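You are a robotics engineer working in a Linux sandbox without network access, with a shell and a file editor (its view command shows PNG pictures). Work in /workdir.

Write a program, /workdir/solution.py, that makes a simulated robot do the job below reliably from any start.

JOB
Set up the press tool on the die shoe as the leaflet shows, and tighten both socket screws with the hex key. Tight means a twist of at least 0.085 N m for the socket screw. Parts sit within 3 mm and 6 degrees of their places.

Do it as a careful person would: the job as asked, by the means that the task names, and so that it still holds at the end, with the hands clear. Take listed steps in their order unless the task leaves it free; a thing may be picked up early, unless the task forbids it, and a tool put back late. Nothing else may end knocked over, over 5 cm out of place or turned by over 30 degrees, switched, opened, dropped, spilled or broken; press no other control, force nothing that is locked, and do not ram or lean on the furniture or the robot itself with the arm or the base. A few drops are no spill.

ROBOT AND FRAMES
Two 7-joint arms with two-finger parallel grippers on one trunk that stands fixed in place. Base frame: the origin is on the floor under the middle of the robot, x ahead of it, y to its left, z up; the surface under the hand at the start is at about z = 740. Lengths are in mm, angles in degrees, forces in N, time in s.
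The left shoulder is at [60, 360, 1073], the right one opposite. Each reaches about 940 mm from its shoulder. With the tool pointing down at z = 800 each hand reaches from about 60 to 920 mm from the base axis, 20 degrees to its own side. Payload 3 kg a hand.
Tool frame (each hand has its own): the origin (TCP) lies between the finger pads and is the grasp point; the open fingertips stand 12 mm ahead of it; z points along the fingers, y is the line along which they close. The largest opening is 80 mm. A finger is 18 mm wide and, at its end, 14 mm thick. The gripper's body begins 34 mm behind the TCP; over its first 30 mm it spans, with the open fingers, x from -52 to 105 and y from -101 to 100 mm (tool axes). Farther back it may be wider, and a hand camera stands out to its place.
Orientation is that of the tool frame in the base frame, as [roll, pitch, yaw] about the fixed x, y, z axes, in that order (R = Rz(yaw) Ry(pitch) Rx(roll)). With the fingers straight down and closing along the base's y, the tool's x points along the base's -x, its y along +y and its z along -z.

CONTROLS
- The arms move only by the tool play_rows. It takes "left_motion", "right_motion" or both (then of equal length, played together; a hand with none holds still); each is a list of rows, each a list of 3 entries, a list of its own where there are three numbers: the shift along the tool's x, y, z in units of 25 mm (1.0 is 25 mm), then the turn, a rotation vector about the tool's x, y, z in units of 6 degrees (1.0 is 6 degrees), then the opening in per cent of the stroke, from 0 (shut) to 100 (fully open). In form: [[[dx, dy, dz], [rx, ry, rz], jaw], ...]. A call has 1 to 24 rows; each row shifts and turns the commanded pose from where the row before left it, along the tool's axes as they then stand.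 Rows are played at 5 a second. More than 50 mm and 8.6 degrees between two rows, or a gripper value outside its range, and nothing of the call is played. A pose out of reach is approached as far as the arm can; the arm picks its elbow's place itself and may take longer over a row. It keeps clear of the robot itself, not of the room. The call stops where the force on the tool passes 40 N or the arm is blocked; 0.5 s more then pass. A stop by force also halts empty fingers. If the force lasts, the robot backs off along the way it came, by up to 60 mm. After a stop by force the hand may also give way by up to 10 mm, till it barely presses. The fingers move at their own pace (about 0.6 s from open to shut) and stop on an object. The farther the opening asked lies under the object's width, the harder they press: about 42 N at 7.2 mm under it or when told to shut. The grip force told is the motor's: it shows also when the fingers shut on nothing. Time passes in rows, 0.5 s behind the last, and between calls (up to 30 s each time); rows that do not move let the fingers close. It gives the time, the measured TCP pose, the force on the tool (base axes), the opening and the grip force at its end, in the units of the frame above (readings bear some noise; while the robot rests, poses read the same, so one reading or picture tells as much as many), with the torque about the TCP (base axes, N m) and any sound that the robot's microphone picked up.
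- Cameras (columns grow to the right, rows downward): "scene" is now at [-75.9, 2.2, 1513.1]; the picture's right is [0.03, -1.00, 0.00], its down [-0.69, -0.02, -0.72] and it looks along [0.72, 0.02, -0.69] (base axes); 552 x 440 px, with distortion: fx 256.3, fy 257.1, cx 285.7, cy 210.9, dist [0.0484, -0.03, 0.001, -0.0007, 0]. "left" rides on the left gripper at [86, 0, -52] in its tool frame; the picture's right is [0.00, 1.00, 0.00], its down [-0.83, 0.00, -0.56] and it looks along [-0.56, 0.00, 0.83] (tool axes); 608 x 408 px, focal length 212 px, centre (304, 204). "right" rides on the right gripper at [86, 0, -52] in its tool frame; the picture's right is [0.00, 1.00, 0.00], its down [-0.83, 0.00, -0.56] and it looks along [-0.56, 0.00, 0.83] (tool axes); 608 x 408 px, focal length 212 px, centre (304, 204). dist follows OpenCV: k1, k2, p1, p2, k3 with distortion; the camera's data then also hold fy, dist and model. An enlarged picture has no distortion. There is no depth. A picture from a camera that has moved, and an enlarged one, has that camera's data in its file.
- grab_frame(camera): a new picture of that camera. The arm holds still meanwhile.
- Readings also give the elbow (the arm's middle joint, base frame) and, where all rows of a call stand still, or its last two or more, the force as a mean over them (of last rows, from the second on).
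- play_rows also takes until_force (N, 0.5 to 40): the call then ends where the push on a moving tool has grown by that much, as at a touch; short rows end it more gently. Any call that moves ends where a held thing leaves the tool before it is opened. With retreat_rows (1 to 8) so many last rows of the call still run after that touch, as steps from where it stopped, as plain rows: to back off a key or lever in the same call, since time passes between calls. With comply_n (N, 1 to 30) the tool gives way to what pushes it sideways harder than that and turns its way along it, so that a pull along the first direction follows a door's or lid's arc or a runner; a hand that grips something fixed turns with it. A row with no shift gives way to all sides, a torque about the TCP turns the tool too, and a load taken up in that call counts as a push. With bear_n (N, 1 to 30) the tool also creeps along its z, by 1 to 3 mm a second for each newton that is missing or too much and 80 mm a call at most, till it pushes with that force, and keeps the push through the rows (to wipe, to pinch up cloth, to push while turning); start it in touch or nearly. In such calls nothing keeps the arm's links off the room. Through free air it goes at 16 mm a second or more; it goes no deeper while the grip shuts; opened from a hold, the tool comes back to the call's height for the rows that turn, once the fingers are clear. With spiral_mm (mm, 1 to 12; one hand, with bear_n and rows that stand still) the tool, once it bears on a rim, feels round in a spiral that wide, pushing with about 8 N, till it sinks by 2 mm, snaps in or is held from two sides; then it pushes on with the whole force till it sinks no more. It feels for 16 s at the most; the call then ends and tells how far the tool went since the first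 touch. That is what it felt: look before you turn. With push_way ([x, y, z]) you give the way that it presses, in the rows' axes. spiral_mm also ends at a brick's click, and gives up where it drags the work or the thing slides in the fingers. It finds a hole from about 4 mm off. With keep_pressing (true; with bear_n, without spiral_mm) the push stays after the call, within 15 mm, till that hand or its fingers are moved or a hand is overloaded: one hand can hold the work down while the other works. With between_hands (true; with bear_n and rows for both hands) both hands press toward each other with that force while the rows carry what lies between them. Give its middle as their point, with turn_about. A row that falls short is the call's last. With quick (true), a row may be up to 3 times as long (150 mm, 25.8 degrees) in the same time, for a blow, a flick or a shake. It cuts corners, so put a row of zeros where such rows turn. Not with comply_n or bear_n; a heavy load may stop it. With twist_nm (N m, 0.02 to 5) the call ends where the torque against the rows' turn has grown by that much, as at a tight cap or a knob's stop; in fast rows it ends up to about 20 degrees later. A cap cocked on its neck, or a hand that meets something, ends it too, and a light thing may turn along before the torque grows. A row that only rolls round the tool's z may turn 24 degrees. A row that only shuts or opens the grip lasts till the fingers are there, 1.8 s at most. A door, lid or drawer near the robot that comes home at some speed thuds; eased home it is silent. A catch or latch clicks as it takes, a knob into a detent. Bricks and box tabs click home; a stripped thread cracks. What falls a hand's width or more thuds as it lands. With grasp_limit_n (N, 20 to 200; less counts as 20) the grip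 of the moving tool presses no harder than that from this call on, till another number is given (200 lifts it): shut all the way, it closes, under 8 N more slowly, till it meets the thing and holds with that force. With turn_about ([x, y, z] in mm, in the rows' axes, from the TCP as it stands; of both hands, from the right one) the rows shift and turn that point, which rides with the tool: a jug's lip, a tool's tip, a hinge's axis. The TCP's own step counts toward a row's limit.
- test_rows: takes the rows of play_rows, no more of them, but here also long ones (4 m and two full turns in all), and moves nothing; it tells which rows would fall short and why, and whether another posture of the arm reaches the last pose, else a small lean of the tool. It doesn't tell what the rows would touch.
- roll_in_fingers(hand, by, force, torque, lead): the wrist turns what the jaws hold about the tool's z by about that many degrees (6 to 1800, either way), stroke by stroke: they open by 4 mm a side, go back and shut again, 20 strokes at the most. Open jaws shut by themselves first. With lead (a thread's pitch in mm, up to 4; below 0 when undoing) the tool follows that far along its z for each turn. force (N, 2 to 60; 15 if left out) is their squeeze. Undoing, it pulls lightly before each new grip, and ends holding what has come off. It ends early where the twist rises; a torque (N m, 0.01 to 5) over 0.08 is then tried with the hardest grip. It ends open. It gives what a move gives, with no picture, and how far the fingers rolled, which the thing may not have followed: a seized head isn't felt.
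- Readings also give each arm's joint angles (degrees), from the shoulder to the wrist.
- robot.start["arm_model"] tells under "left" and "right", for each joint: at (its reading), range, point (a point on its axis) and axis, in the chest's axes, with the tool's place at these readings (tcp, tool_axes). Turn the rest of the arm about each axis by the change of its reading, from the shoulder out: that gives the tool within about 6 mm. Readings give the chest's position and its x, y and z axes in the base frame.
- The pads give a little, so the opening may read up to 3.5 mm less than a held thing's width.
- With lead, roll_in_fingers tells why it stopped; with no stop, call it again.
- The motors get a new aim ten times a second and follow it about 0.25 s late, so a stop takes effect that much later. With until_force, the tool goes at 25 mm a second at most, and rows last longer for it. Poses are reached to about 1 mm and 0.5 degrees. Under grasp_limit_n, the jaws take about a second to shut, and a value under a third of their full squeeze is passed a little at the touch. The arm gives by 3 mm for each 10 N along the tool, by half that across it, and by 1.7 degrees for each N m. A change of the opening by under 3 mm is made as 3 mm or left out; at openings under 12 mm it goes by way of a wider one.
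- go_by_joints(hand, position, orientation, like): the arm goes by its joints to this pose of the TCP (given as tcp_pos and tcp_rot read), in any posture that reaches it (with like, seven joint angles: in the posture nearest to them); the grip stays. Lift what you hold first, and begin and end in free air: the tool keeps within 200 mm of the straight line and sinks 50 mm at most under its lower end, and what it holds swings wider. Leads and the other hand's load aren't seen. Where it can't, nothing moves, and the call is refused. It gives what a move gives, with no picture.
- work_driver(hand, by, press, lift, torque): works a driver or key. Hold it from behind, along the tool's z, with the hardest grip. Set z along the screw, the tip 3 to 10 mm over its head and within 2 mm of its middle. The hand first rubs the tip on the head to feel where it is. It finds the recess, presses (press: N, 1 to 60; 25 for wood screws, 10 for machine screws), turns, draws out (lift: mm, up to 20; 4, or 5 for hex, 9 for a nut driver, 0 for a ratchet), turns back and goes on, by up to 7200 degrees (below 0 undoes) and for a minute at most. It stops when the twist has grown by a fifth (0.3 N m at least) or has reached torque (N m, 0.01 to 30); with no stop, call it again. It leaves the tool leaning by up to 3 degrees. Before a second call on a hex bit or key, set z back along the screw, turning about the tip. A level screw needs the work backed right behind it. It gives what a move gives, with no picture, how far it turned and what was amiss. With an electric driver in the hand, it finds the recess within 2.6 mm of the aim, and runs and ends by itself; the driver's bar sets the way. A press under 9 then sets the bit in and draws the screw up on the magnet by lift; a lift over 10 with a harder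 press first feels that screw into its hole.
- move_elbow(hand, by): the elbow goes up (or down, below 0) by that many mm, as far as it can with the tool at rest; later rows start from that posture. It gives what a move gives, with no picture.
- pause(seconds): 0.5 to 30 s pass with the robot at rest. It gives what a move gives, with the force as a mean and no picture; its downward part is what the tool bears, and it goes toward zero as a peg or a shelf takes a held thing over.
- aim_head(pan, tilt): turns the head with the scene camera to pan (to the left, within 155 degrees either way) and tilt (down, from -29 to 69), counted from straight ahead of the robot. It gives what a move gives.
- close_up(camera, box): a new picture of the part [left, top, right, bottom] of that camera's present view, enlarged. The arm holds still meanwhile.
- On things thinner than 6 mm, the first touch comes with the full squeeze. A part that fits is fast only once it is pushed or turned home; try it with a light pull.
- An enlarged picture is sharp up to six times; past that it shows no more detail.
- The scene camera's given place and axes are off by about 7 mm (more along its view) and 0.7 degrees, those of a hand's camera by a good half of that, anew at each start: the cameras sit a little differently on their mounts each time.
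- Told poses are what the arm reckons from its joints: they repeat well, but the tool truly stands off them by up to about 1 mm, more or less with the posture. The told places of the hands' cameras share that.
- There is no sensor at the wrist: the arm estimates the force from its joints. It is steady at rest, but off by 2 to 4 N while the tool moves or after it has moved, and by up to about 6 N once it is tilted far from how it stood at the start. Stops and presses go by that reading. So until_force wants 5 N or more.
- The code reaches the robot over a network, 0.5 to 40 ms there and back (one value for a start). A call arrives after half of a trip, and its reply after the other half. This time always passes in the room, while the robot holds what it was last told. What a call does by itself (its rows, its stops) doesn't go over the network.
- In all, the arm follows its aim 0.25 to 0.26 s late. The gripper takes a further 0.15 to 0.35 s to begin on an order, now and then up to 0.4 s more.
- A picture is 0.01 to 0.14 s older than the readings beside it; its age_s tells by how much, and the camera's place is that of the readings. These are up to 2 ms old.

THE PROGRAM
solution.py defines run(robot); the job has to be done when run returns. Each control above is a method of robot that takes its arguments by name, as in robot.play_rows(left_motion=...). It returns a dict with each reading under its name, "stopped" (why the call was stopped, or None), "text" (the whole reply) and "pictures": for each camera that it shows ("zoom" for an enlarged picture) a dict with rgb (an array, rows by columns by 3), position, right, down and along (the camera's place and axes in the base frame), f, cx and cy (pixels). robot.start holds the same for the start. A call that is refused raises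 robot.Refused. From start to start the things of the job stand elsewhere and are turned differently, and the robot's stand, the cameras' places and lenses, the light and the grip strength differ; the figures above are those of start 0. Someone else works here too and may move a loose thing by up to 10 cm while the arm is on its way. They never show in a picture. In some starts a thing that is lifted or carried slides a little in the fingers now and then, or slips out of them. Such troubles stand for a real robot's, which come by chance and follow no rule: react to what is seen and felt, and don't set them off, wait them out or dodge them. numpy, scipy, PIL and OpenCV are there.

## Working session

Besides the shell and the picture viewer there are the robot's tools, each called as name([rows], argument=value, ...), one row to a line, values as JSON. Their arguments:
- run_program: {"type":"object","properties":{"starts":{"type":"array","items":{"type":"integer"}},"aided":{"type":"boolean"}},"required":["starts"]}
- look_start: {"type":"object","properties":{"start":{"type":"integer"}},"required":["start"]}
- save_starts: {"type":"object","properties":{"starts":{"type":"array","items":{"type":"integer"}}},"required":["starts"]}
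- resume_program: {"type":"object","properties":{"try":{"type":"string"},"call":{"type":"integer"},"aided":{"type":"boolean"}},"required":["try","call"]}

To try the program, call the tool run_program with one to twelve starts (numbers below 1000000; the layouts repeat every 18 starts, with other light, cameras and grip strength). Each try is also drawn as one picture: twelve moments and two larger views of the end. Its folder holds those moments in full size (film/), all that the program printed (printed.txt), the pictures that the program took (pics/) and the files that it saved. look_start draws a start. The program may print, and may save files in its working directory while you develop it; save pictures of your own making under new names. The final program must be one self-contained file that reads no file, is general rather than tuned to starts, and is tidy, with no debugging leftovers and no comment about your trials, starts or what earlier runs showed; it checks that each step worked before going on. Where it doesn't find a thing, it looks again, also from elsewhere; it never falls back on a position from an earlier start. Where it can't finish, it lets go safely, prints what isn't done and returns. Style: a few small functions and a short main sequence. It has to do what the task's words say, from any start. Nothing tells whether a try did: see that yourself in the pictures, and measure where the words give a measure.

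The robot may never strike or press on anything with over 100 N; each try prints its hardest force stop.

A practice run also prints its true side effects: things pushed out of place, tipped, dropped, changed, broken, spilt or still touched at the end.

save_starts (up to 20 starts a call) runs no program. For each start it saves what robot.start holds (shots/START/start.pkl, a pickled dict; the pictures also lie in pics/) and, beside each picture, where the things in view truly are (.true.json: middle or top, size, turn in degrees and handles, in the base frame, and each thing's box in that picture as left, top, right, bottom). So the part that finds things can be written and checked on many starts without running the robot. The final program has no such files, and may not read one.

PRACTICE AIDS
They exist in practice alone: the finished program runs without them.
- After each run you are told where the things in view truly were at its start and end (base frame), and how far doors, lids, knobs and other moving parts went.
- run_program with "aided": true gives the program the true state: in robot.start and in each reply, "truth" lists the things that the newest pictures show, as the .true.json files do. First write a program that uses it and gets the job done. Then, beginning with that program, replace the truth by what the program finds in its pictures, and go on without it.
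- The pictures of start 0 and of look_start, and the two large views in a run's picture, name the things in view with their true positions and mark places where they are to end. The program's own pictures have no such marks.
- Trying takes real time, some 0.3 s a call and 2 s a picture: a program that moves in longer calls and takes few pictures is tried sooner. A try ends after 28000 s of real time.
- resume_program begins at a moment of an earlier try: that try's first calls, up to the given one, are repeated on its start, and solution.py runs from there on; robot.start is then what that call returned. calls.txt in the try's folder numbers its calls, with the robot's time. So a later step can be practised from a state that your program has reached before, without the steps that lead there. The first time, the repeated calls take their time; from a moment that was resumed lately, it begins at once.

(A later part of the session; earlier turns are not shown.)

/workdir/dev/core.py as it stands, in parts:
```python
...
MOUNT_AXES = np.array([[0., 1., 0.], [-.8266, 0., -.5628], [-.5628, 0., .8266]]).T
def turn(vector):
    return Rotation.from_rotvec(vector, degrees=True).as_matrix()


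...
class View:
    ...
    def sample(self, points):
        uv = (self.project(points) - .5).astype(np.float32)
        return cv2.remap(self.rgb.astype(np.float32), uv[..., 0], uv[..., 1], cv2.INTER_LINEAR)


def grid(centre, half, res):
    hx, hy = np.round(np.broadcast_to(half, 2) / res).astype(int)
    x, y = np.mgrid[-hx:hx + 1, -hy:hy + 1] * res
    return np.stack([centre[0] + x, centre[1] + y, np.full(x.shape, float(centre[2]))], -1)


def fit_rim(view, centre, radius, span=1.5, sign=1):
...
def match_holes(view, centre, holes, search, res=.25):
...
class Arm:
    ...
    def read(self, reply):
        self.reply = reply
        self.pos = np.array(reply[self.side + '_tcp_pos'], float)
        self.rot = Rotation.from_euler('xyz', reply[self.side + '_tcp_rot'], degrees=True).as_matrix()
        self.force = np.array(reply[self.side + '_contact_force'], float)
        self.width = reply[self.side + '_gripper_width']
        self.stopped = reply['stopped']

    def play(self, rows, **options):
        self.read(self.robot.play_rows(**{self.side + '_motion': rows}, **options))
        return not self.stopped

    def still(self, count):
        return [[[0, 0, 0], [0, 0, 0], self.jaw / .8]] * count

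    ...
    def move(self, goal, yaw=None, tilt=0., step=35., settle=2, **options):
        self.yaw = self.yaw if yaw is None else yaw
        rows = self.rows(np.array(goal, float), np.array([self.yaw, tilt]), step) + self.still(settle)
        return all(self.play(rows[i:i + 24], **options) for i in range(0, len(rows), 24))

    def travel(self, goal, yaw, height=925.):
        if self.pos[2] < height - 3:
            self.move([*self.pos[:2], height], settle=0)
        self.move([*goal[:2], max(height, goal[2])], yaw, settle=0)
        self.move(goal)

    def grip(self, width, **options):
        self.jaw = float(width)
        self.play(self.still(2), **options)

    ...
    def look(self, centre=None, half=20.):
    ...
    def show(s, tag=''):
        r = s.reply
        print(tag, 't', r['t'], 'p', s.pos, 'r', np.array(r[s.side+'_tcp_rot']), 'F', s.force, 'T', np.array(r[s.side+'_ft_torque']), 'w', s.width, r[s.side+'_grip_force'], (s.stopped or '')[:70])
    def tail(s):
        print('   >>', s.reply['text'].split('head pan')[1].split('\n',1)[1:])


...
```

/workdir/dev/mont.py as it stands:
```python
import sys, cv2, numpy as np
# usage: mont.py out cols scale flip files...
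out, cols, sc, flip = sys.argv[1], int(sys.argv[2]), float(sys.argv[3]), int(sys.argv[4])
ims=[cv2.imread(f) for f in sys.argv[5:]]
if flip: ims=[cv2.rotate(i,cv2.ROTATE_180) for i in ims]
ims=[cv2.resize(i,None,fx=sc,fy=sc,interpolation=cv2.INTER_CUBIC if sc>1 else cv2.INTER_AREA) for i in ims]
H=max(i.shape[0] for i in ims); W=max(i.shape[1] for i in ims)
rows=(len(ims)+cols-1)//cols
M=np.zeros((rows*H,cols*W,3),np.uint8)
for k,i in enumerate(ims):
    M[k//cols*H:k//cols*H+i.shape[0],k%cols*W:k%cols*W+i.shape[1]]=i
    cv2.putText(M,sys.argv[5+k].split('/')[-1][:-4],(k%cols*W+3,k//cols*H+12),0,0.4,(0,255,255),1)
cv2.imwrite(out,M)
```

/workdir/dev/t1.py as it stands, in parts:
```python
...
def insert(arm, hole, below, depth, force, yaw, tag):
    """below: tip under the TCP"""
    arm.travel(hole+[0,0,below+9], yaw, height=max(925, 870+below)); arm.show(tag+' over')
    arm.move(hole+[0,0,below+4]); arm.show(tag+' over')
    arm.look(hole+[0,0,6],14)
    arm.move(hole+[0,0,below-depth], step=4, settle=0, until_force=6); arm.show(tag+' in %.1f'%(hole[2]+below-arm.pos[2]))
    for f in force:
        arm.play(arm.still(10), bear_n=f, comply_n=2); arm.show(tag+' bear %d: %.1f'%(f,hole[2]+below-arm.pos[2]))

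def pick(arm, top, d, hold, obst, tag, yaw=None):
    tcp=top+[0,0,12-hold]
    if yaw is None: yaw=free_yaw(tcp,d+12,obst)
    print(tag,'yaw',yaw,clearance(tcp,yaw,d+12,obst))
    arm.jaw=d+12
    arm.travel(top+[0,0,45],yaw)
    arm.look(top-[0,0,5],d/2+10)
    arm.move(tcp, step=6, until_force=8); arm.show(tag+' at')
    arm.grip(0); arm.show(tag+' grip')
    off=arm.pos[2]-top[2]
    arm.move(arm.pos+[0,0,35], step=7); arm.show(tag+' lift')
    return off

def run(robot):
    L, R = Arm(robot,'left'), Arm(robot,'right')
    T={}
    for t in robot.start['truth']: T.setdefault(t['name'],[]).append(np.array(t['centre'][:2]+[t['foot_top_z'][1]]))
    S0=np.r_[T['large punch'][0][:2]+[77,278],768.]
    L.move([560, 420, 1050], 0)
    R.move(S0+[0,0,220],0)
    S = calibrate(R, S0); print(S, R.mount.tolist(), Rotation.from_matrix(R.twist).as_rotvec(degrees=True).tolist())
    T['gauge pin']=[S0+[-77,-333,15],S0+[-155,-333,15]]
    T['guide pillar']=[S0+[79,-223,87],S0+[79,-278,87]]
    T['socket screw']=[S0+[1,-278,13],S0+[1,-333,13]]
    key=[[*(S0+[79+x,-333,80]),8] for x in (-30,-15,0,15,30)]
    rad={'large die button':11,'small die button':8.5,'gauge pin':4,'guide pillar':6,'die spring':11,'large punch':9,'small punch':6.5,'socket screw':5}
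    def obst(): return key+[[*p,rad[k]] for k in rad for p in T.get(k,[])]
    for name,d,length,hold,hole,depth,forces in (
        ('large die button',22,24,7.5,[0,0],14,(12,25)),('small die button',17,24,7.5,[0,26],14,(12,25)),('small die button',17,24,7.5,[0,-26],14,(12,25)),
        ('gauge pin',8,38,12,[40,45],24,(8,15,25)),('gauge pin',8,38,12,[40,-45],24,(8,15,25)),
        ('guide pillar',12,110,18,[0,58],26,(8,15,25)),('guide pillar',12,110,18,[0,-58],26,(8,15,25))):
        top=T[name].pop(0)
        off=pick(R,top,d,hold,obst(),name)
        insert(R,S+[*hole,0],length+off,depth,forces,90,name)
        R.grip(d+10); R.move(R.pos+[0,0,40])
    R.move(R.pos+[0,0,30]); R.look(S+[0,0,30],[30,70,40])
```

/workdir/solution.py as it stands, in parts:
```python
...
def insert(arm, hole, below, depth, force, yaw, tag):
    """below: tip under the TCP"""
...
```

```bash
cd /workdir; D=$(ls -d runs/* | tail -1); cat $D/printed.txt | sed 's/ T \[[^]]*\]//; s/ \+/ /g; s/die button/b/; s/stopped in row.*/STOP/' | grep -v -e ' at t' -e ' grip t'; python3 dev/mont.py pics/m.png 5 0.6 1 $(ls $D/pics/*zoom.png | tail -15)
```

```text
cal right [ 2.93 -1.36 -1.06 -0.21 -0.25 0.57 688.01 20.19 768. -0.38] rms 0.0896367130896474
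[688.01 20.19 768. ] [89.32600524476192, -1.3572747973221464, -53.0624555039055] [-0.21147637830429422, -0.2483062991058182, 0.5669211308263403]
large b yaw -35 12.13891143269706
large b lift t 31.5 p [ 703. -200.4 829.8] r [179.9 0. 145.1] F [ 0.9 -1. -2.3] w 0.0 29.7 
large b over t 38.3 p [688.3 20.9 806.5] r [-179.8 0.3 -90.1] F [ 1.3 -0.7 -1.7] w 0.0 29.1 
large b over t 39.5 p [688.4 20.5 800.8] r [-179.8 0.3 -90.1] F [0.1 0.1 0.9] w 0.0 29.9 
large b in 14.4 t 41.0 p [688.1 19.9 782.5] r [179.7 -0.2 -90.1] F [0.7 0.9 0.9] w 0.0 29.5 
large b bear 12: 16.4 t 43.6 p [688. 19.7 780.5] r [180. 0. -90.1] F [ 2.8 0.4 10.1] w 0.0 29.5 
large b bear 25: 16.4 t 46.1 p [688. 19.7 780.5] r [180. 0. -90.1] F [ 1.5 0.9 24.5] w 0.0 29.1 
small b yaw 120 9.964101615137743
small b lift t 60.4 p [ 658.8 -207. 829.1] r [179.8 0.1 -59.6] F [ 2.6 -0.4 -2.3] w 16.0 37.5 
small b over t 65.4 p [688.3 46.7 805.2] r [180. -0.1 -89.9] F [ 1. 0.6 -1.4] w 16.0 38.4 
small b over t 66.5 p [688. 46. 800.7] r [180. -0.1 -89.9] F [ 0.9 -0.3 -0.5] w 16.0 37.9 
small b in 3.5 t 68.0 p [688.6 46.6 792.9] r [180. -0.1 -89.9] F [1.6 0. 0. ] w 16.0 38.2 STOP
small b bear 12: 5.2 t 70.5 p [688.3 46.7 791.2] r [-179.8 0. -89.9] F [-0.7 -0.7 11.4] w 16.0 38.0 
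small b bear 25: 15.7 t 73.1 p [688. 46.5 780.7] r [-179.5 0.6 -90.4] F [ 1.9 0.3 24.2] w 16.0 38.1 
small b yaw 90 29.000000000000007
small b lift t 88.9 p [ 519.9 -241.1 829.6] r [179.9 -0.1 -90.4] F [ 1.9 -1.2 -1.7] w 16.0 38.5 
small b over t 94.2 p [687.7 -4.6 806.1] r [179.7 0.1 -90. ] F [ 0.7 -1.1 0.2] w 16.0 37.7 
small b over t 95.3 p [688.5 -6. 801.2] r [-179.8 0. -90. ] F [ 1.2 -0.6 -0.5] w 16.0 38.2 
small b in 1.2 t 96.6 p [688.5 -5.9 795.7] r [-179.8 0. -90. ] F [0.7 0. 1.1] w 16.0 38.1 STOP
small b bear 12: 5.3 t 99.2 p [688.4 -5.8 791.6] r [-179.8 0.3 -90. ] F [ 0.2 -0.7 11. ] w 16.0 38.2 
small b bear 25: 16.1 t 101.7 p [688.1 -5.7 780.8] r [-179.6 0.7 -89.9] F [-2. -1. 24.7] w 15.7 37.6 
gauge pin yaw 85 12.368721184417662
gauge pin lift t 116.0 p [ 610.8 -313. 818.4] r [179.9 0.2 -95.3] F [ 0.7 0.4 -0.6] w 7.0 37.9 
gauge pin over t 122.0 p [727. 65.4 815.6] r [179.8 0.1 -89.8] F [ 1.4 -0.3 0.2] w 7.0 38.3 
gauge pin over t 123.2 p [727.9 65.5 811.5] r [179.8 0.1 -89.8] F [ 1.5 0.5 -0.7] w 7.0 37.9 
gauge pin in 14.4 t 125.3 p [728.1 65.2 792.7] r [-179.7 0.1 -89.8] F [1.8 0.7 0.7] w 7.0 38.2 STOP
gauge pin bear 8: 14.4 t 127.8 p [728.3 65.2 792.7] r [-179.5 0.3 -90.3] F [1.2 0.6 7.3] w 7.0 38.3 
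gauge pin bear 15: 14.4 t 130.4 p [727.9 65. 792.7] r [-179.2 0.5 -90.3] F [ 2.7 1.9 14.1] w 7.0 37.9 
gauge pin bear 25: 16.1 t 132.9 p [728.4 65.3 791. ] r [-179.1 1.4 -90.3] F [-0.3 0.2 25.7] w 7.0 38.2 
gauge pin yaw 90 20.0
gauge pin lift t 147.9 p [ 532.9 -313.5 817.7] r [-180. -0.1 -89.7] F [-0.1 -1.3 -1.3] w 6.7 38.2 
gauge pin over t 153.6 p [727.9 -24.2 814.5] r [-180. 0.3 -90.3] F [ 0.3 -0.2 0.8] w 6.7 38.0 
gauge pin over t 154.7 p [727.8 -24.9 810.1] r [180. -0.2 -89.8] F [ 1. -0.8 -0.2] w 6.7 37.7 
gauge pin in 13.8 t 156.8 p [728.3 -24.7 792.2] r [180. 0.1 -89.8] F [ 1. -0.6 0.4] w 6.7 38.0 STOP
gauge pin bear 8: 13.8 t 159.3 p [728.2 -24.8 792.2] r [-179.8 0.1 -89.8] F [ 0. -1.9 8. ] w 6.7 37.8 
gauge pin bear 15: 13.8 t 161.9 p [728. -24.8 792.2] r [-179.4 0.3 -89.8] F [ 0.8 -1.5 14.9] w 6.7 38.4 
gauge pin bear 25: 15.0 t 164.4 p [728.3 -25.4 791. ] r [-179.5 0.5 -90.4] F [ 0.2 -2.3 24.6] w 6.7 38.1 
guide pillar yaw 90 24.0
guide pillar lift t 178.4 p [ 767. -203.3 883.6] r [179.9 0.1 -89.9] F [ 0.6 -0.3 -2.2] w 11.2 37.6 
guide pillar over t 183.7 p [688.4 77.5 881.2] r [179.9 0. -90. ] F [ 0.8 -1. -0.7] w 11.2 38.3 
guide pillar over t 184.8 p [688.1 78.3 876.3] r [179.9 0. -90. ] F [ 0.4 -0.6 -0.5] w 11.2 38.3 
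guide pillar in 23.1 t 187.0 p [688.3 78.5 849. ] r [179.9 0. -90. ] F [ 0.8 -2.3 3.4] w 11.2 38.0 
guide pillar bear 8: 23.2 t 189.5 p [688. 78.3 848.9] r [-179.9 0.2 -90. ] F [ 1. -0.7 6. ] w 11.2 38.5 
guide pillar bear 15: 23.2 t 192.0 p [688.6 78.7 848.9] r [-179.8 0.1 -90.5] F [-0.1 -1.2 14. ] w 11.2 37.9 
guide pillar bear 25: 24.4 t 194.6 p [688.6 78.5 847.7] r [-179.7 0.3 -90.2] F [ 1. -2.3 22.9] w 11.5 38.0 
guide pillar yaw 90 31.0
guide pillar lift t 208.7 p [ 766.7 -257.7 884.4] r [-179.8 0.2 -90.2] F [ 2.1 0.2 -1.8] w 11.2 38.2 
guide pillar over t 213.3 p [688.1 -37.5 882. ] r [-179.7 0.2 -89.8] F [ 1.3 -0.7 -2.2] w 11.2 38.4 
guide pillar over t 214.5 p [688.5 -38.4 876.4] r [179.8 -0.2 -89.8] F [ 1.2 0.3 -1.3] w 11.2 37.9 
guide pillar in 23.1 t 217.0 p [688.4 -37. 849.3] r [-179.7 -0.1 -90.3] F [-0.2 -0.6 -0.4] w 11.2 37.8 STOP
guide pillar bear 8: 23.1 t 219.5 p [688.6 -37.3 849.3] r [179.9 0.1 -90.3] F [ 0.2 -1.3 7.6] w 11.2 38.1 
guide pillar bear 15: 23.1 t 222.0 p [688.7 -36.9 849.3] r [-179.9 -0.2 -90.3] F [-1.6 -1. 14. ] w 11.2 38.0 
guide pillar bear 25: 24.6 t 224.6 p [688.5 -37.3 847.8] r [-179.5 0.3 -90.3] F [-0.9 -0.9 23.3] w 11.5 38.1 
```

```bash
cd /workdir
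python3 - <<'E'
s=open('dev/t1.py').read()
s=s[:s.index('def run(robot)')]
s=s.replace("arm.show(tag+' over')\n    arm.move(hole+[0,0,below+4])","\n    arm.move(hole+[0,0,below+4])").replace("; arm.show(tag+' at')","").replace("; arm.show(tag+' grip')","")
open('dev/t0.py','w').write(s)
c=open('dev/core.py').read()
c=c.replace("""print(tag, 't', r['t'], 'p', s.pos, 'r', np.array(r[s.side+'_tcp_rot']), 'F', s.force, 'T', np.array(r[s.side+'_ft_torque']), 'w', s.width, r[s.side+'_grip_force'], (s.stopped or '')[:70])""",
"""print(tag, 'p', *s.pos, 'r', *r[s.side+'_tcp_rot'], 'F', *s.force, 'w', s.width, 'STOP' if s.stopped else '')""")
open('dev/core.py','w').write(c)
E
cat > dev/t2.py <<'E'

def plate(L, S, c, thick, zfinal, dy, tag):
    L.jaw=60
    L.travel(c+[0,dy,120],-90); L.look(c+[0,0,thick],[26,78,0])
    L.move(c+[0,dy,10], step=8, until_force=8); L.show(tag+' at')
    L.grip(0); below=L.pos[2]-c[2]
    L.move(L.pos+[0,0,30],step=7); L.show(tag+' lift'); L.look()
    L.travel(S+[0,dy,87+below+8],-90); L.move(S+[0,dy,87+below+4]); L.show(tag+' over'); L.look()
    L.move([*S[:2]+[0,dy],zfinal+below], step=5, settle=0, until_force=8); L.show(tag+' in %.1f'%(L.pos[2]-below))
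    L.play(L.still(10), bear_n=6, comply_n=2); L.show(tag+' bear %.1f'%(L.pos[2]-below))
    L.grip(56); L.move([*L.pos[:2],925]); L.look(S+[0,0,40],[30,70,40])
    L.move([560, 400, 1000], -45)

def run(robot):
    L, R = Arm(robot,'left'), Arm(robot,'right')
    R.mount=np.array([89.326,-1.357,-53.06]); R.twist=turn([-0.2115,-0.2483,0.567]); S=np.array([688,20.1,768.]); S0=S.round()
    key=[[*(S0+[79+x,-333,80]),8] for x in (-30,-15,0,15,30)]
    T={'large die button':[np.array([749,-241,790.])],'die spring':[np.array([543,-190,796.]),np.array([651,-282,796.])],
       'large punch':[S0+[-77,-278,29]],'small punch':[S0+[-77,-168,29],S0+[-77,-223,29]],'socket screw':[S0+[1,-278,13],S0+[1,-333,13]]}
    rad={'large die button':11,'small die button':8.5,'gauge pin':4,'guide pillar':6,'die spring':11,'large punch':9,'small punch':6.5,'socket screw':5}
    def obst(): return key+[[*p,rad[k]] for k in rad for p in T.get(k,[])]
    R.jaw=30; R.travel(S+[0,0,40],90); R.move(S+[0,0,32]); R.look(S+[0,0,0],[20,40,0]); R.move(S+[0,0,160])
    R.move([600,-300,1000],45)
    plate(L,S,S0+[-35,240,-6],5,770,5,'stripper')
    for y in (58,-58):
        off=pick(R,T['die spring'].pop(0),22,9,obst(),'spring')
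        R.travel(S+[0,y,87+30+off+8],90); R.move(S+[0,y,87+30+off+4]); R.look(S+[0,y,95],18)
        R.move(S+[0,y,57],step=5,settle=0,until_force=6); R.show('spring in')
        R.grip(34); R.move([*R.pos[:2],925])
    R.look(S+[0,0,40],[30,70,40]); R.move([600,-300,1000],45)
    plate(L,S,S0+[-120,240,-6],10,805,0,'punch plate')
    R.travel(S+[0,0,130],90); R.look(S+[0,0,55],[25,70,0]);  R.travel(S+[-10,0,130],0); R.look(S+[0,0,55],[25,70,0])
E
cat dev/core.py dev/t0.py dev/t2.py > solution.py
```

```text
(no output)
```

resume_program(try="runs/009_start1", call=137)

```text
start 1: the program ran to its end; ended at 359 s after 80 calls; force stops 0; side effects: none; picture: runs/010_start1/film.png
truly, at the start (base frame, mm): large die button middle [703.0, -201.0, 778.0], turned -107.0 degrees; large punch middle [611.0, -258.0, 771.0], turned -90.0 degrees; small die button middle [659.0, -207.0, 778.0], turned 1.0 degrees; small punch middle [611.0, -148.0, 771.0], turned -90.0 degrees; small die button middle [520.0, -241.0, 778.0], turned -94.0 degrees; small punch middle [611.0, -203.0, 771.0], turned -90.0 degrees; guide pillar middle [767.0, -203.0, 800.0], turned -90.0 degrees; gauge pin middle [533.0, -313.0, 764.0], turned -90.0 degrees; die spring middle [543.0, -190.0, 781.0], turned -88.0 degrees; guide pillar middle [767.0, -258.0, 800.0], turned -90.0 degrees; gauge pin middle [611.0, -313.0, 764.0], turned -90.0 degrees; die spring middle [651.0, -282.0, 781.0], turned 3.0 degrees; stripper plate middle [653.0, 260.0, 764.0], turned -90.0 degrees; punch plate middle [568.0, 260.0, 767.0], turned -90.0 degrees; shank plate middle [738.0, 260.0, 778.0], turned -90.0 degrees; socket screw middle [689.0, -258.0, 766.0], turned -90.0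 degrees
truly, at the end (base frame, mm): large die button middle [749.0, -241.0, 778.0], turned -171.0 degrees; large punch middle [611.0, -258.0, 771.0], turned -90.0 degrees; small punch middle [611.0, -148.0, 771.0], turned -90.0 degrees; small punch middle [611.0, -203.0, 771.0], turned -90.0 degrees; guide pillar middle [688.0, 78.0, 800.0], turned -90.0 degrees; die spring middle [688.0, 78.0, 798.0], turned -86.0 degrees; guide pillar middle [688.0, -38.0, 800.0], turned -91.0 degrees; die spring middle [688.0, -38.0, 799.0], turned 66.0 degrees; stripper plate middle [688.0, 20.0, 781.0], turned -90.0 degrees; punch plate middle [688.0, 20.0, 818.0], turned -90.0 degrees; shank plate middle [738.0, 260.0, 778.0], turned -90.0 degrees; socket screw middle [689.0, -258.0, 766.0], turned -90.0 degrees; spindle washer middle [538.0, 460.0, 763.0], turned -90.0 degrees; wing nut middle [593.0, 495.0, 762.0], turned -90.0 degrees; press tool leaflet middle [916.0, 148.0, 873.0], turned -99.0 degrees; spindle bush middle [538.0, 530.0, 756.0], turned -90.0 degrees
stripper at p 653.3 265.4 771.9 r -179.9 -0.2 90.0 F 0.3 -0.3 0.5 w 59.9 
stripper lift p 653.4 265.5 802.2 r -180.0 -0.2 90.0 F -0.3 -1.0 -3.2 w 43.7 
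stripper over p 687.7 24.5 869.3 r -179.8 -0.4 90.1 F 0.5 -0.6 -2.6 w 43.7 
stripper in 778.1 p 688.6 25.2 787.9 r 179.8 0.0 90.1 F -1.0 0.6 -2.5 w 43.7 STOP
stripper bear 778.0 p 688.3 25.5 787.8 r 179.7 0.1 90.1 F -1.6 1.0 5.3 w 43.7 
spring yaw 90 17.583189157584588
spring lift p 543.2 -190.2 833.7 r 180.0 0.1 -90.1 F 0.8 -1.7 -1.8 w 20.7 
spring in p 688.3 77.6 824.3 r -179.7 0.0 -90.1 F 1.4 -2.1 -0.2 w 20.7 
spring yaw 20 11.814287941459046
spring lift p 650.8 -282.0 834.1 r -179.8 -0.3 -160.2 F 0.9 -0.6 -0.7 w 19.3 
spring in p 687.8 -38.4 824.8 r -179.9 0.0 -89.9 F 1.5 -0.5 0.6 w 19.3 
punch plate at p 567.4 260.1 771.5 r -179.9 0.1 90.3 F 0.9 0.6 -0.3 w 59.6 
punch plate lift p 568.1 259.7 801.3 r -179.8 0.1 89.8 F 0.1 0.3 -4.8 w 44.0 
punch plate over p 688.6 20.5 868.9 r 180.0 -0.1 89.8 F 0.1 -1.6 -4.4 w 44.0 
punch plate in 813.5 p 688.3 19.4 823.1 r -179.9 0.4 90.3 F 0.1 0.8 -3.5 w 44.0 STOP
punch plate bear 813.5 p 688.1 19.5 823.1 r -179.9 0.3 90.2 F -0.6 -0.3 1.8 w 44.0
```

```bash
cd /workdir; D=$(ls -d runs/* | tail -1); echo $D; ls $D/pics/*.png | wc -l; python3 dev/mont.py pics/m.png 4 0.7 1 $(ls $D/pics/*.png | tail -16)
```

```text
runs/010_start1
17
```

View /workdir/pics/m.png

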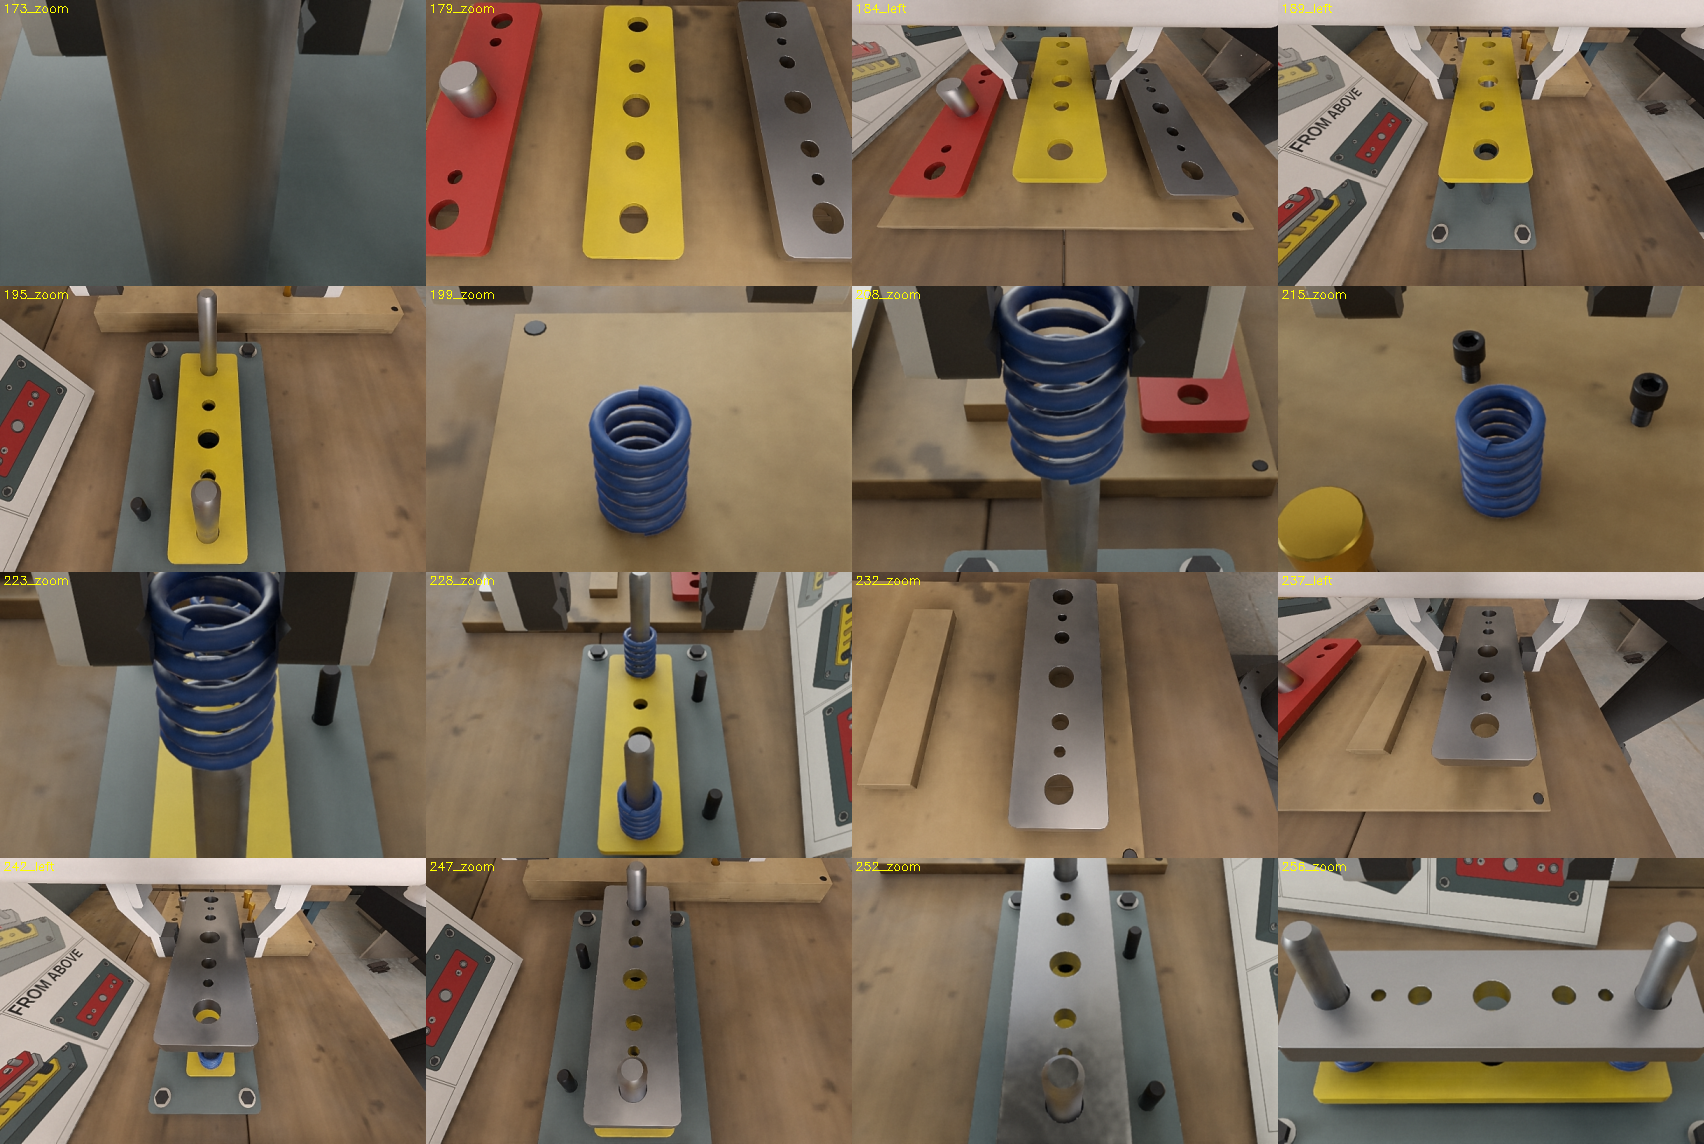

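```bash
cd /workdir; tail -1 runs/010_start1/calls.txt; python3 - <<'E'
s=open('dev/t2.py').read()
s=s[:s.index("    R.jaw=30; R.travel(S+[0,0,40]")]
s+='''    for name,d,y in (('small punch',13,26),('large punch',18,0),('small punch',13,-26)):
        off=pick(R,T[name].pop(0),d,8,obst(),name)
        insert(R,S+[0,y,55.4],52+off,44,(8,),90,name)
        R.grip(d+10); R.move(R.pos+[0,0,40])
    R.travel(S+[-10,0,130],0); R.look(S+[0,0,55],[25,70,10]); R.move([600,-300,1000],45)
    plate(L,S,S0+[50,240,-6],8,825,0,'shank plate')
    R.travel(S+[-10,0,150],0); R.look(S+[0,0,75],[25,70,10])
    R.jaw=60
    K=S0+[79,-333,0]
    for dx,dy,yaw in ((-40,0,0),(0,-30,90),(0,30,-90)):
        R.travel(K+[dx,dy,140],yaw); R.look(K+[0,0,45],[45,20,45]) 
    R.travel(T['socket screw'][0]+[0,0,30],90);  R.look(T['socket screw'][0]-[0,0,7],8); R.move([*R.pos[:2],925])
'''
open('dev/t3.py','w').write(s)
E
cat dev/core.py dev/t0.py dev/t3.py > solution.py
```

```text
217 358.9 s close_up
```

resume_program(try="runs/010_start1", call=217)

```text
start 1: the program ran to its end; ended at 505 s after 92 calls; force stops 0; side effects: none; picture: runs/011_start1/film.png
truly, at the start (base frame, mm): large die button middle [703.0, -201.0, 778.0], turned -107.0 degrees; large punch middle [611.0, -258.0, 771.0], turned -90.0 degrees; small die button middle [659.0, -207.0, 778.0], turned 1.0 degrees; small punch middle [611.0, -148.0, 771.0], turned -90.0 degrees; small die button middle [520.0, -241.0, 778.0], turned -94.0 degrees; small punch middle [611.0, -203.0, 771.0], turned -90.0 degrees; guide pillar middle [767.0, -203.0, 800.0], turned -90.0 degrees; gauge pin middle [533.0, -313.0, 764.0], turned -90.0 degrees; die spring middle [543.0, -190.0, 781.0],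 turned -88.0 degrees; guide pillar middle [767.0, -258.0, 800.0], turned -90.0 degrees; gauge pin middle [611.0, -313.0, 764.0], turned -90.0 degrees; die spring middle [651.0, -282.0, 781.0], turned 3.0 degrees; stripper plate middle [653.0, 260.0, 764.0], turned -90.0 degrees; punch plate middle [568.0, 260.0, 767.0], turned -90.0 degrees; shank plate middle [738.0, 260.0, 778.0], turned -90.0 degrees; socket screw middle [689.0, -258.0, 766.0], turned -90.0 degrees
truly, at the end (base frame, mm): large die button middle [749.0, -241.0, 778.0], turned -171.0 degrees; guide pillar middle [688.0, 78.0, 800.0], turned -90.0 degrees; gauge pin middle [728.0, -25.0, 773.0], turned -89.0 degrees; guide pillar middle [688.0, -38.0, 800.0], turned -91.0 degrees; gauge pin middle [728.0, 65.0, 773.0], turned -83.0 degrees; die spring middle [688.0, -38.0, 798.0], turned 66.0 degrees; stripper plate middle [688.0, 20.0, 781.0], turned -90.0 degrees; punch plate middle [688.0, 20.0, 818.0], turned -90.0 degrees; shank plate middle [688.0, 21.0, 848.0], turned -90.0 degrees; socket screw middle [689.0, -258.0, 766.0], turned -90.0 degrees; socket screw middle [689.0, -313.0, 766.0], turned -90.0 degrees; t-handle hex key middle [767.0, -313.0, 796.0], turned 0.0 degrees; spindle washer middle [538.0, 460.0, 763.0], turned -90.0 degrees; wing nut middle [593.0, 495.0, 762.0], turned -90.0 degrees; pin cap middle [648.0, 452.0, 758.0], turned -90.0 degrees; spindle bush middle [538.0, 530.0, 756.0], turned -90.0 degrees
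small punch yaw 90 31.109975065297775
small punch lift p 610.6 -148.2 836.5 r 180.0 -0.1 -90.2 F 1.5 -0.7 -1.1 w 11.8 
small punch over p 688.2 46.2 883.9 r 179.9 -0.3 -90.3 F 0.3 -1.5 1.1 w 11.8 
small punch in 43.1 p 688.6 45.9 836.6 r -179.8 -0.1 -89.9 F -0.9 -0.6 2.4 w 11.8 
small punch bear 8: 43.1 p 688.6 46.0 836.6 r -179.7 0.0 -89.9 F -0.6 -1.1 6.7 w 11.8 
large punch yaw 100 11.204754702306815
large punch lift p 611.2 -257.8 835.6 r 179.7 0.3 -80.1 F -0.2 -2.5 -2.8 w 16.8 
large punch over p 688.2 19.6 882.8 r -179.9 -0.1 -89.9 F 0.8 -1.0 1.3 w 16.8 
large punch in 42.8 p 687.8 20.7 836.1 r 179.7 -0.1 -89.9 F 1.5 -2.1 2.2 w 16.8 
large punch bear 8: 43.0 p 687.9 20.8 835.9 r 179.9 -0.1 -89.9 F 1.2 -3.4 7.0 w 16.8 
small punch yaw 90 17.570089254323303
small punch lift p 610.8 -202.9 836.2 r 179.6 0.3 -90.2 F 1.3 -0.7 -1.5 w 11.8 
small punch over p 687.5 -5.7 883.8 r 179.7 0.0 -89.8 F -0.1 -1.5 -0.8 w 11.8 
small punch in 43.1 p 688.1 -5.9 836.9 r 180.0 -0.1 -90.4 F -0.8 -0.9 1.8 w 11.8 
small punch bear 8: 43.1 p 688.1 -5.8 836.9 r -179.8 0.0 -90.4 F -1.0 -1.9 8.6 w 11.8 
shank plate at p 738.0 259.6 772.3 r -179.9 -0.1 90.1 F 1.6 -1.0 -0.8 w 59.9 
shank plate lift p 737.8 260.4 802.3 r -179.8 0.0 90.1 F -0.2 0.4 -5.3 w 43.7 
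shank plate over p 687.7 20.4 869.3 r 179.9 -0.1 90.2 F 1.1 0.4 -4.0 w 43.7 
shank plate in 832.1 p 688.9 19.8 842.5 r -179.7 -0.1 89.8 F 0.8 -0.6 -3.9 w 43.7 STOP
shank plate bear 832.0 p 688.0 19.9 842.4 r -179.8 -0.1 89.8 F 0.3 -0.4 2.0 w 43.7
```

```bash
cd /workdir; D=$(ls -d runs/* | tail -1); echo $D; tail -1 $D/calls.txt; python3 dev/mont.py pics/m.png 4 0.7 1 $(ls $D/pics/*.png | tail -16)
```

```text
runs/011_start1
309 504.8 s play_rows
```

View /workdir/pics/m.png

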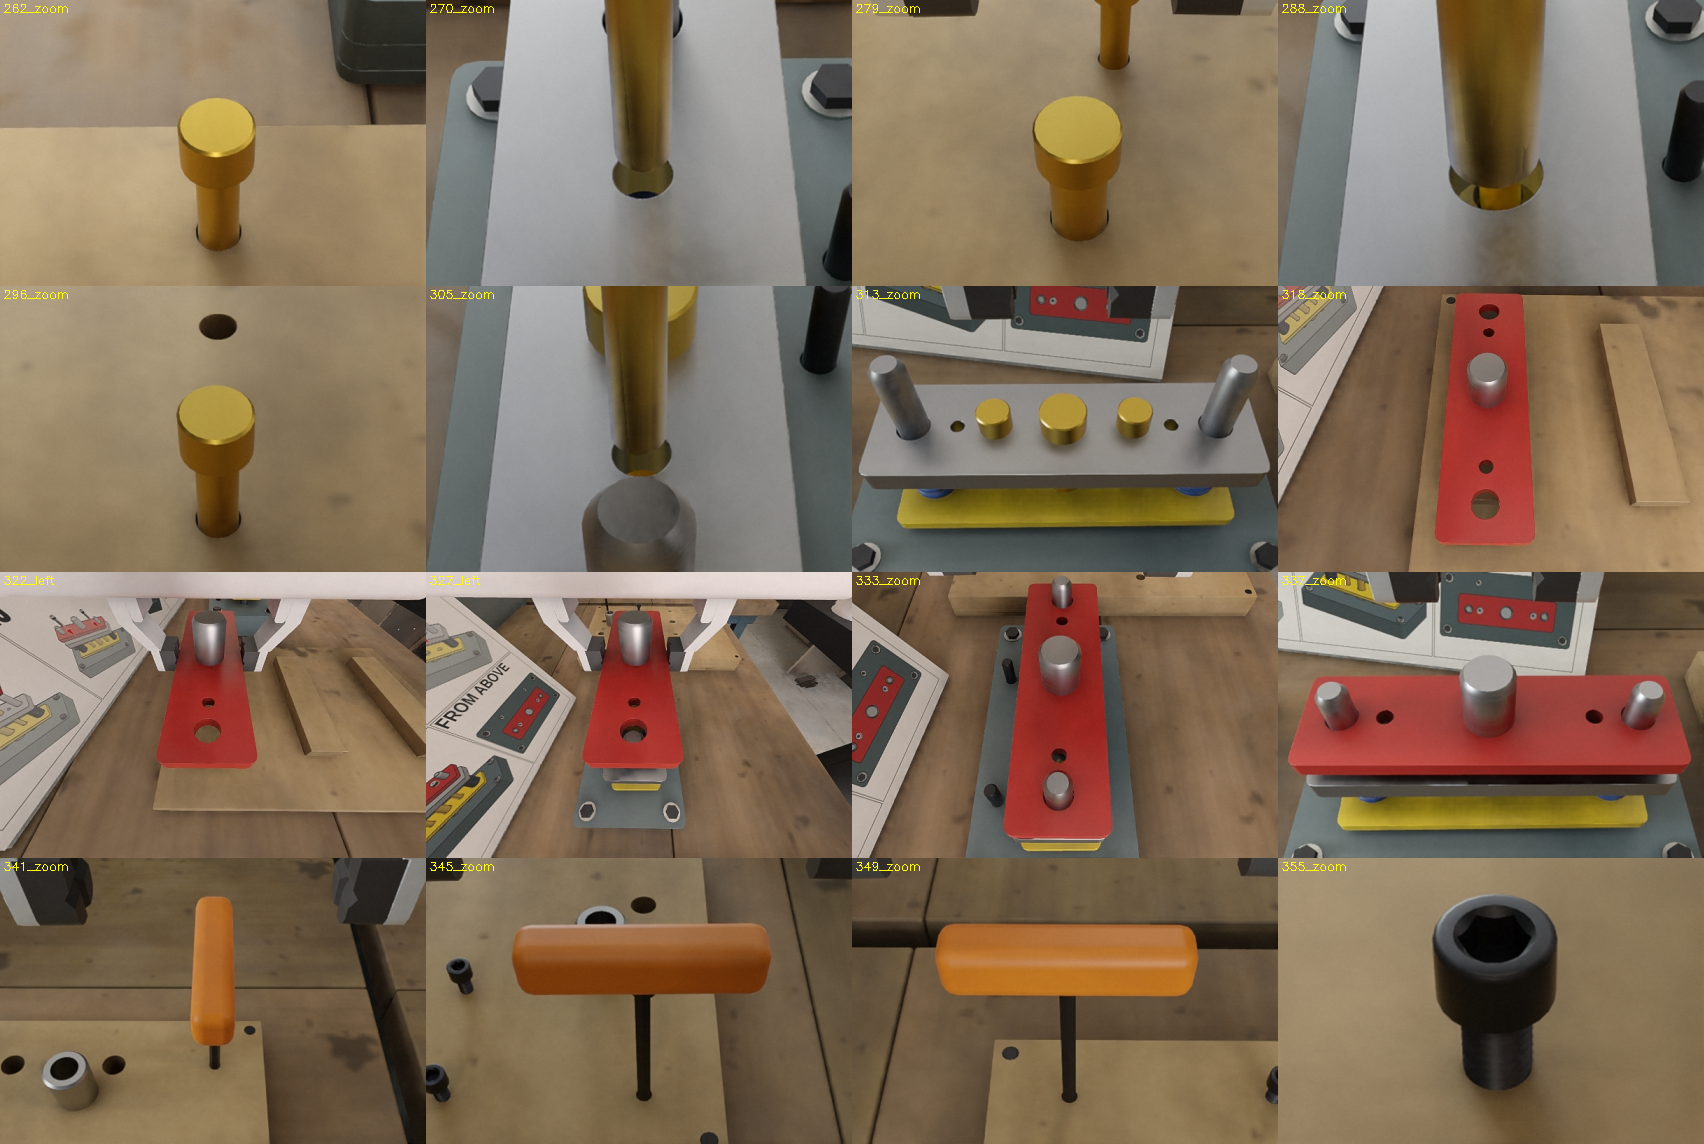

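```bash
cd /workdir
cat > dev/ld.py <<'E'
import json, cv2, numpy as np
from core import *
def load(p, dm=(0,0,0), tw=(0,0,0)):
    c=json.load(open(p+'.json')); rgb=cv2.imread(p+'.png')[:,:,::-1].copy()
    A=np.stack([c['right'],c['down'],c['along']],1); R=A@MOUNT_AXES.T
    return View(rgb, np.array(c['position'])+R@np.array(dm,float)+[.5,.3,0], A@turn(tw), c['f'], [c['cx'],c['cy']])
def flat(v,c,half,res,axis=2):
    g=grid([0,0,0],half,res)[::-1,::-1]
    if axis==1: g=np.stack([-g[...,1],g[...,2],g[...,0]],-1)
    if axis==0: g=np.stack([g[...,2],g[...,1],g[...,0]],-1)
    return v.sample(g+c).astype(np.uint8)[:,:,::-1].copy()
E
cd dev; python3 - <<'E'
from ld import *
dm=(2.93,-1.36,-1.06); tw=(-0.2115,-0.2483,0.567); P='../runs/011_start1/pics/'
S=np.array([688,20.1,768.])
v=load(P+'337_zoom',dm,tw)
for y,r in ((42,3.3),(-42,3.3)): print('shank',fit_rim(v,S+[0,y,72],r,2))
v=load(P+'313_zoom',dm,tw)
for y,r in ((42,3),(-42,3)): print('pp',fit_rim(v,S+[0,y,55.4],r,2,0))
v=load('../runs/010_start1/pics/256_zoom',dm,tw)
for y,r in ((26,4.5),(0,7),(-26,4.5)): print('pp',fit_rim(v,S+[0,y,55.4],r,2,0))
for f,c,hs in (('../runs/010_start1/pics/179_zoom',[653,260,767],[(58,7),(26,4.7),(0,7),(-26,4.7),(-58,7)]),('../runs/010_start1/pics/232_zoom',[568,260,772],[(58,7),(42,3),(26,4.5),(0,7),(-26,4.5),(-42,3),(-58,7)]),(P+'318_zoom',[738,260,770],[(58,7),(42,3.3),(-42,3.3),(-58,7)])):
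    v=load(f); m=match_holes(v,np.array(c,float),[(0,y,r) for y,r in hs],8); o=[fit_rim(v,m+[0,y,0],r,1.5,0) for y,r in hs]
    print(m, np.array([x[0][1]-m[1] for x in o]), np.array([x[1] for x in o]))
K=np.array([767,-313,840.])
ims=[flat(load(P+'345_zoom',dm,tw),K-[0,0,25],[55,45],.2,1),flat(load(P+'349_zoom',dm,tw),K-[0,0,25],[55,45],.2,1),flat(load(P+'341_zoom',dm,tw),K+[0,0,8],[55,20],.2,2),flat(load(P+'355_zoom',dm,tw),np.array([689,-258,781.]),[11,9],.04,2)]
for i in ims:
    i[25::50,:,0]=255; i[:,i.shape[1]//2%50::50,0]=255
cv2.imwrite('../pics/m.png',np.hstack(ims))
E
```

```text
shank (array([687.35,  61.69, 840.  ]), np.float64(3.323722457114647), np.float64(0.9888888888888889))
shank (array([688.27, -20.45, 840.  ]), np.float64(3.2287269480346885), np.float64(0.43333333333333335))
pp (array([687.09,  61.31, 823.4 ]), np.float64(2.6780900579938978), np.float64(0.9444444444444444))
pp (array([687.08, -20.18, 823.4 ]), np.float64(2.7239509008929104), np.float64(0.9444444444444444))
pp (array([687.72,  46.19, 823.4 ]), np.float64(4.293010997905797), np.float64(1.0))
pp (array([687.72,  20.3 , 823.4 ]), np.float64(6.822570817210437), np.float64(0.9888888888888889))
pp (array([687.73,  -5.65, 823.4 ]), np.float64(4.3294466039492185), np.float64(1.0))
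[654.75 259.5  767.  ] [ 58.9   24.64  -1.07 -25.85 -56.43] [6.74 3.8  6.96 4.55 6.18]
[569.75 257.5  772.  ] [ 56.07  40.05  25.68   1.   -24.05 -42.88 -58.27] [6.27 2.69 4.13 6.48 4.01 2.55 7.09]
[740.  261.5 770. ] [ 58.23  42.52 -41.63 -57.72] [6.79 3.4  3.25 6.17]
```

View /workdir/pics/m.png

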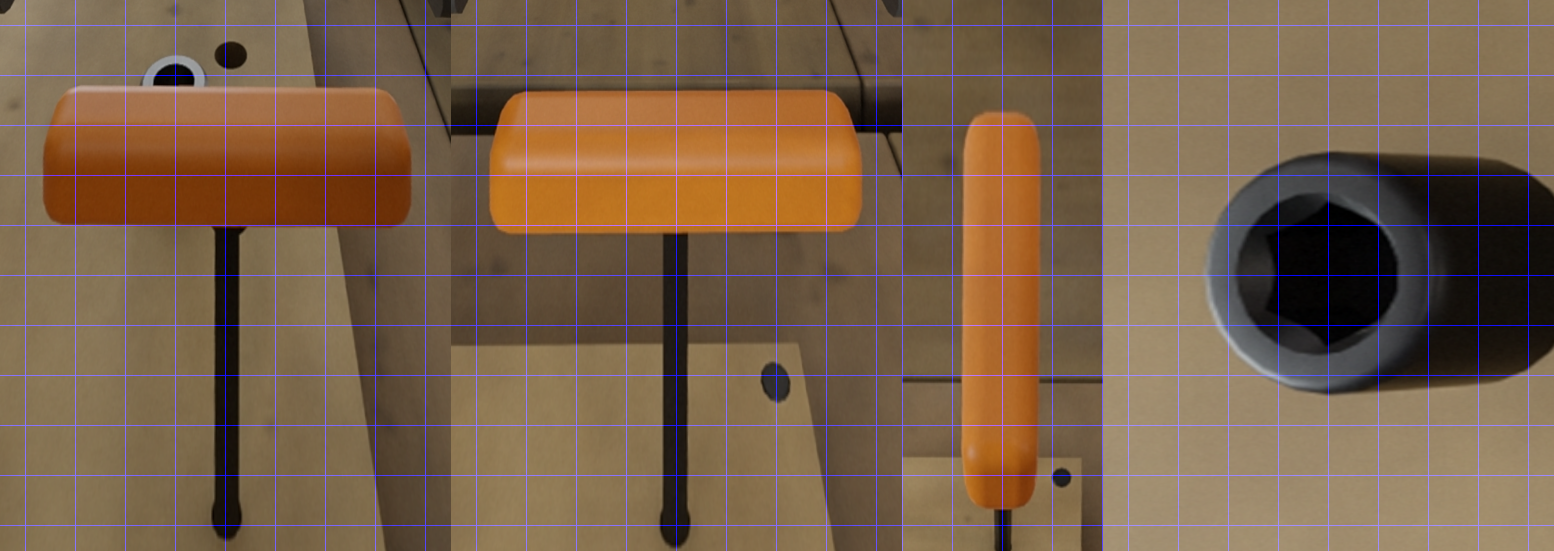

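```bash
cd /workdir; python3 - <<'E'
s=open('dev/t2.py').read()
s=s[:s.index("    R.jaw=30; R.travel(S+[0,0,40]")]
s+='''    for y in (41,-41):
        off=pick(R,T['socket screw'].pop(0),10,7,obst(),'screw')
        R.look(R.pos-[0,0,20],18)
        insert(R,S+[0,y,72],30+off,22,(5,),90,'screw')
        R.grip(20); R.move(R.pos+[0,0,40])
    R.travel(S+[-10,0,150],0); R.look(S+[0,0,75],[15,70,10])
    K=S0+[79,-333,74]
    R.jaw=30; R.travel(K+[0,0,40],0); R.move(K,step=6,until_force=8); R.grip(0); R.show('key'); R.look(K-[0,0,30],[20,20,50])
    R.move(K+[0,0,40],step=7); R.show('lift'); R.look(R.pos-[0,0,92],10)
    R.travel(S+[0,41,86+97+9],0,height=990);  R.move(S+[0,41,86+97+5]); R.show('over'); R.look(S+[0,41,86],10)
    R.read(robot.work_driver(hand='right',by=2500,press=10,lift=5,torque=0.12)); R.show('driven'); R.tail(); print(R.reply['t'])
    R.look(S+[0,41,82],12)
'''
open('dev/t4.py','w').write(s)
E
cat dev/core.py dev/t0.py dev/t4.py > solution.py
```

```text
(no output)
```

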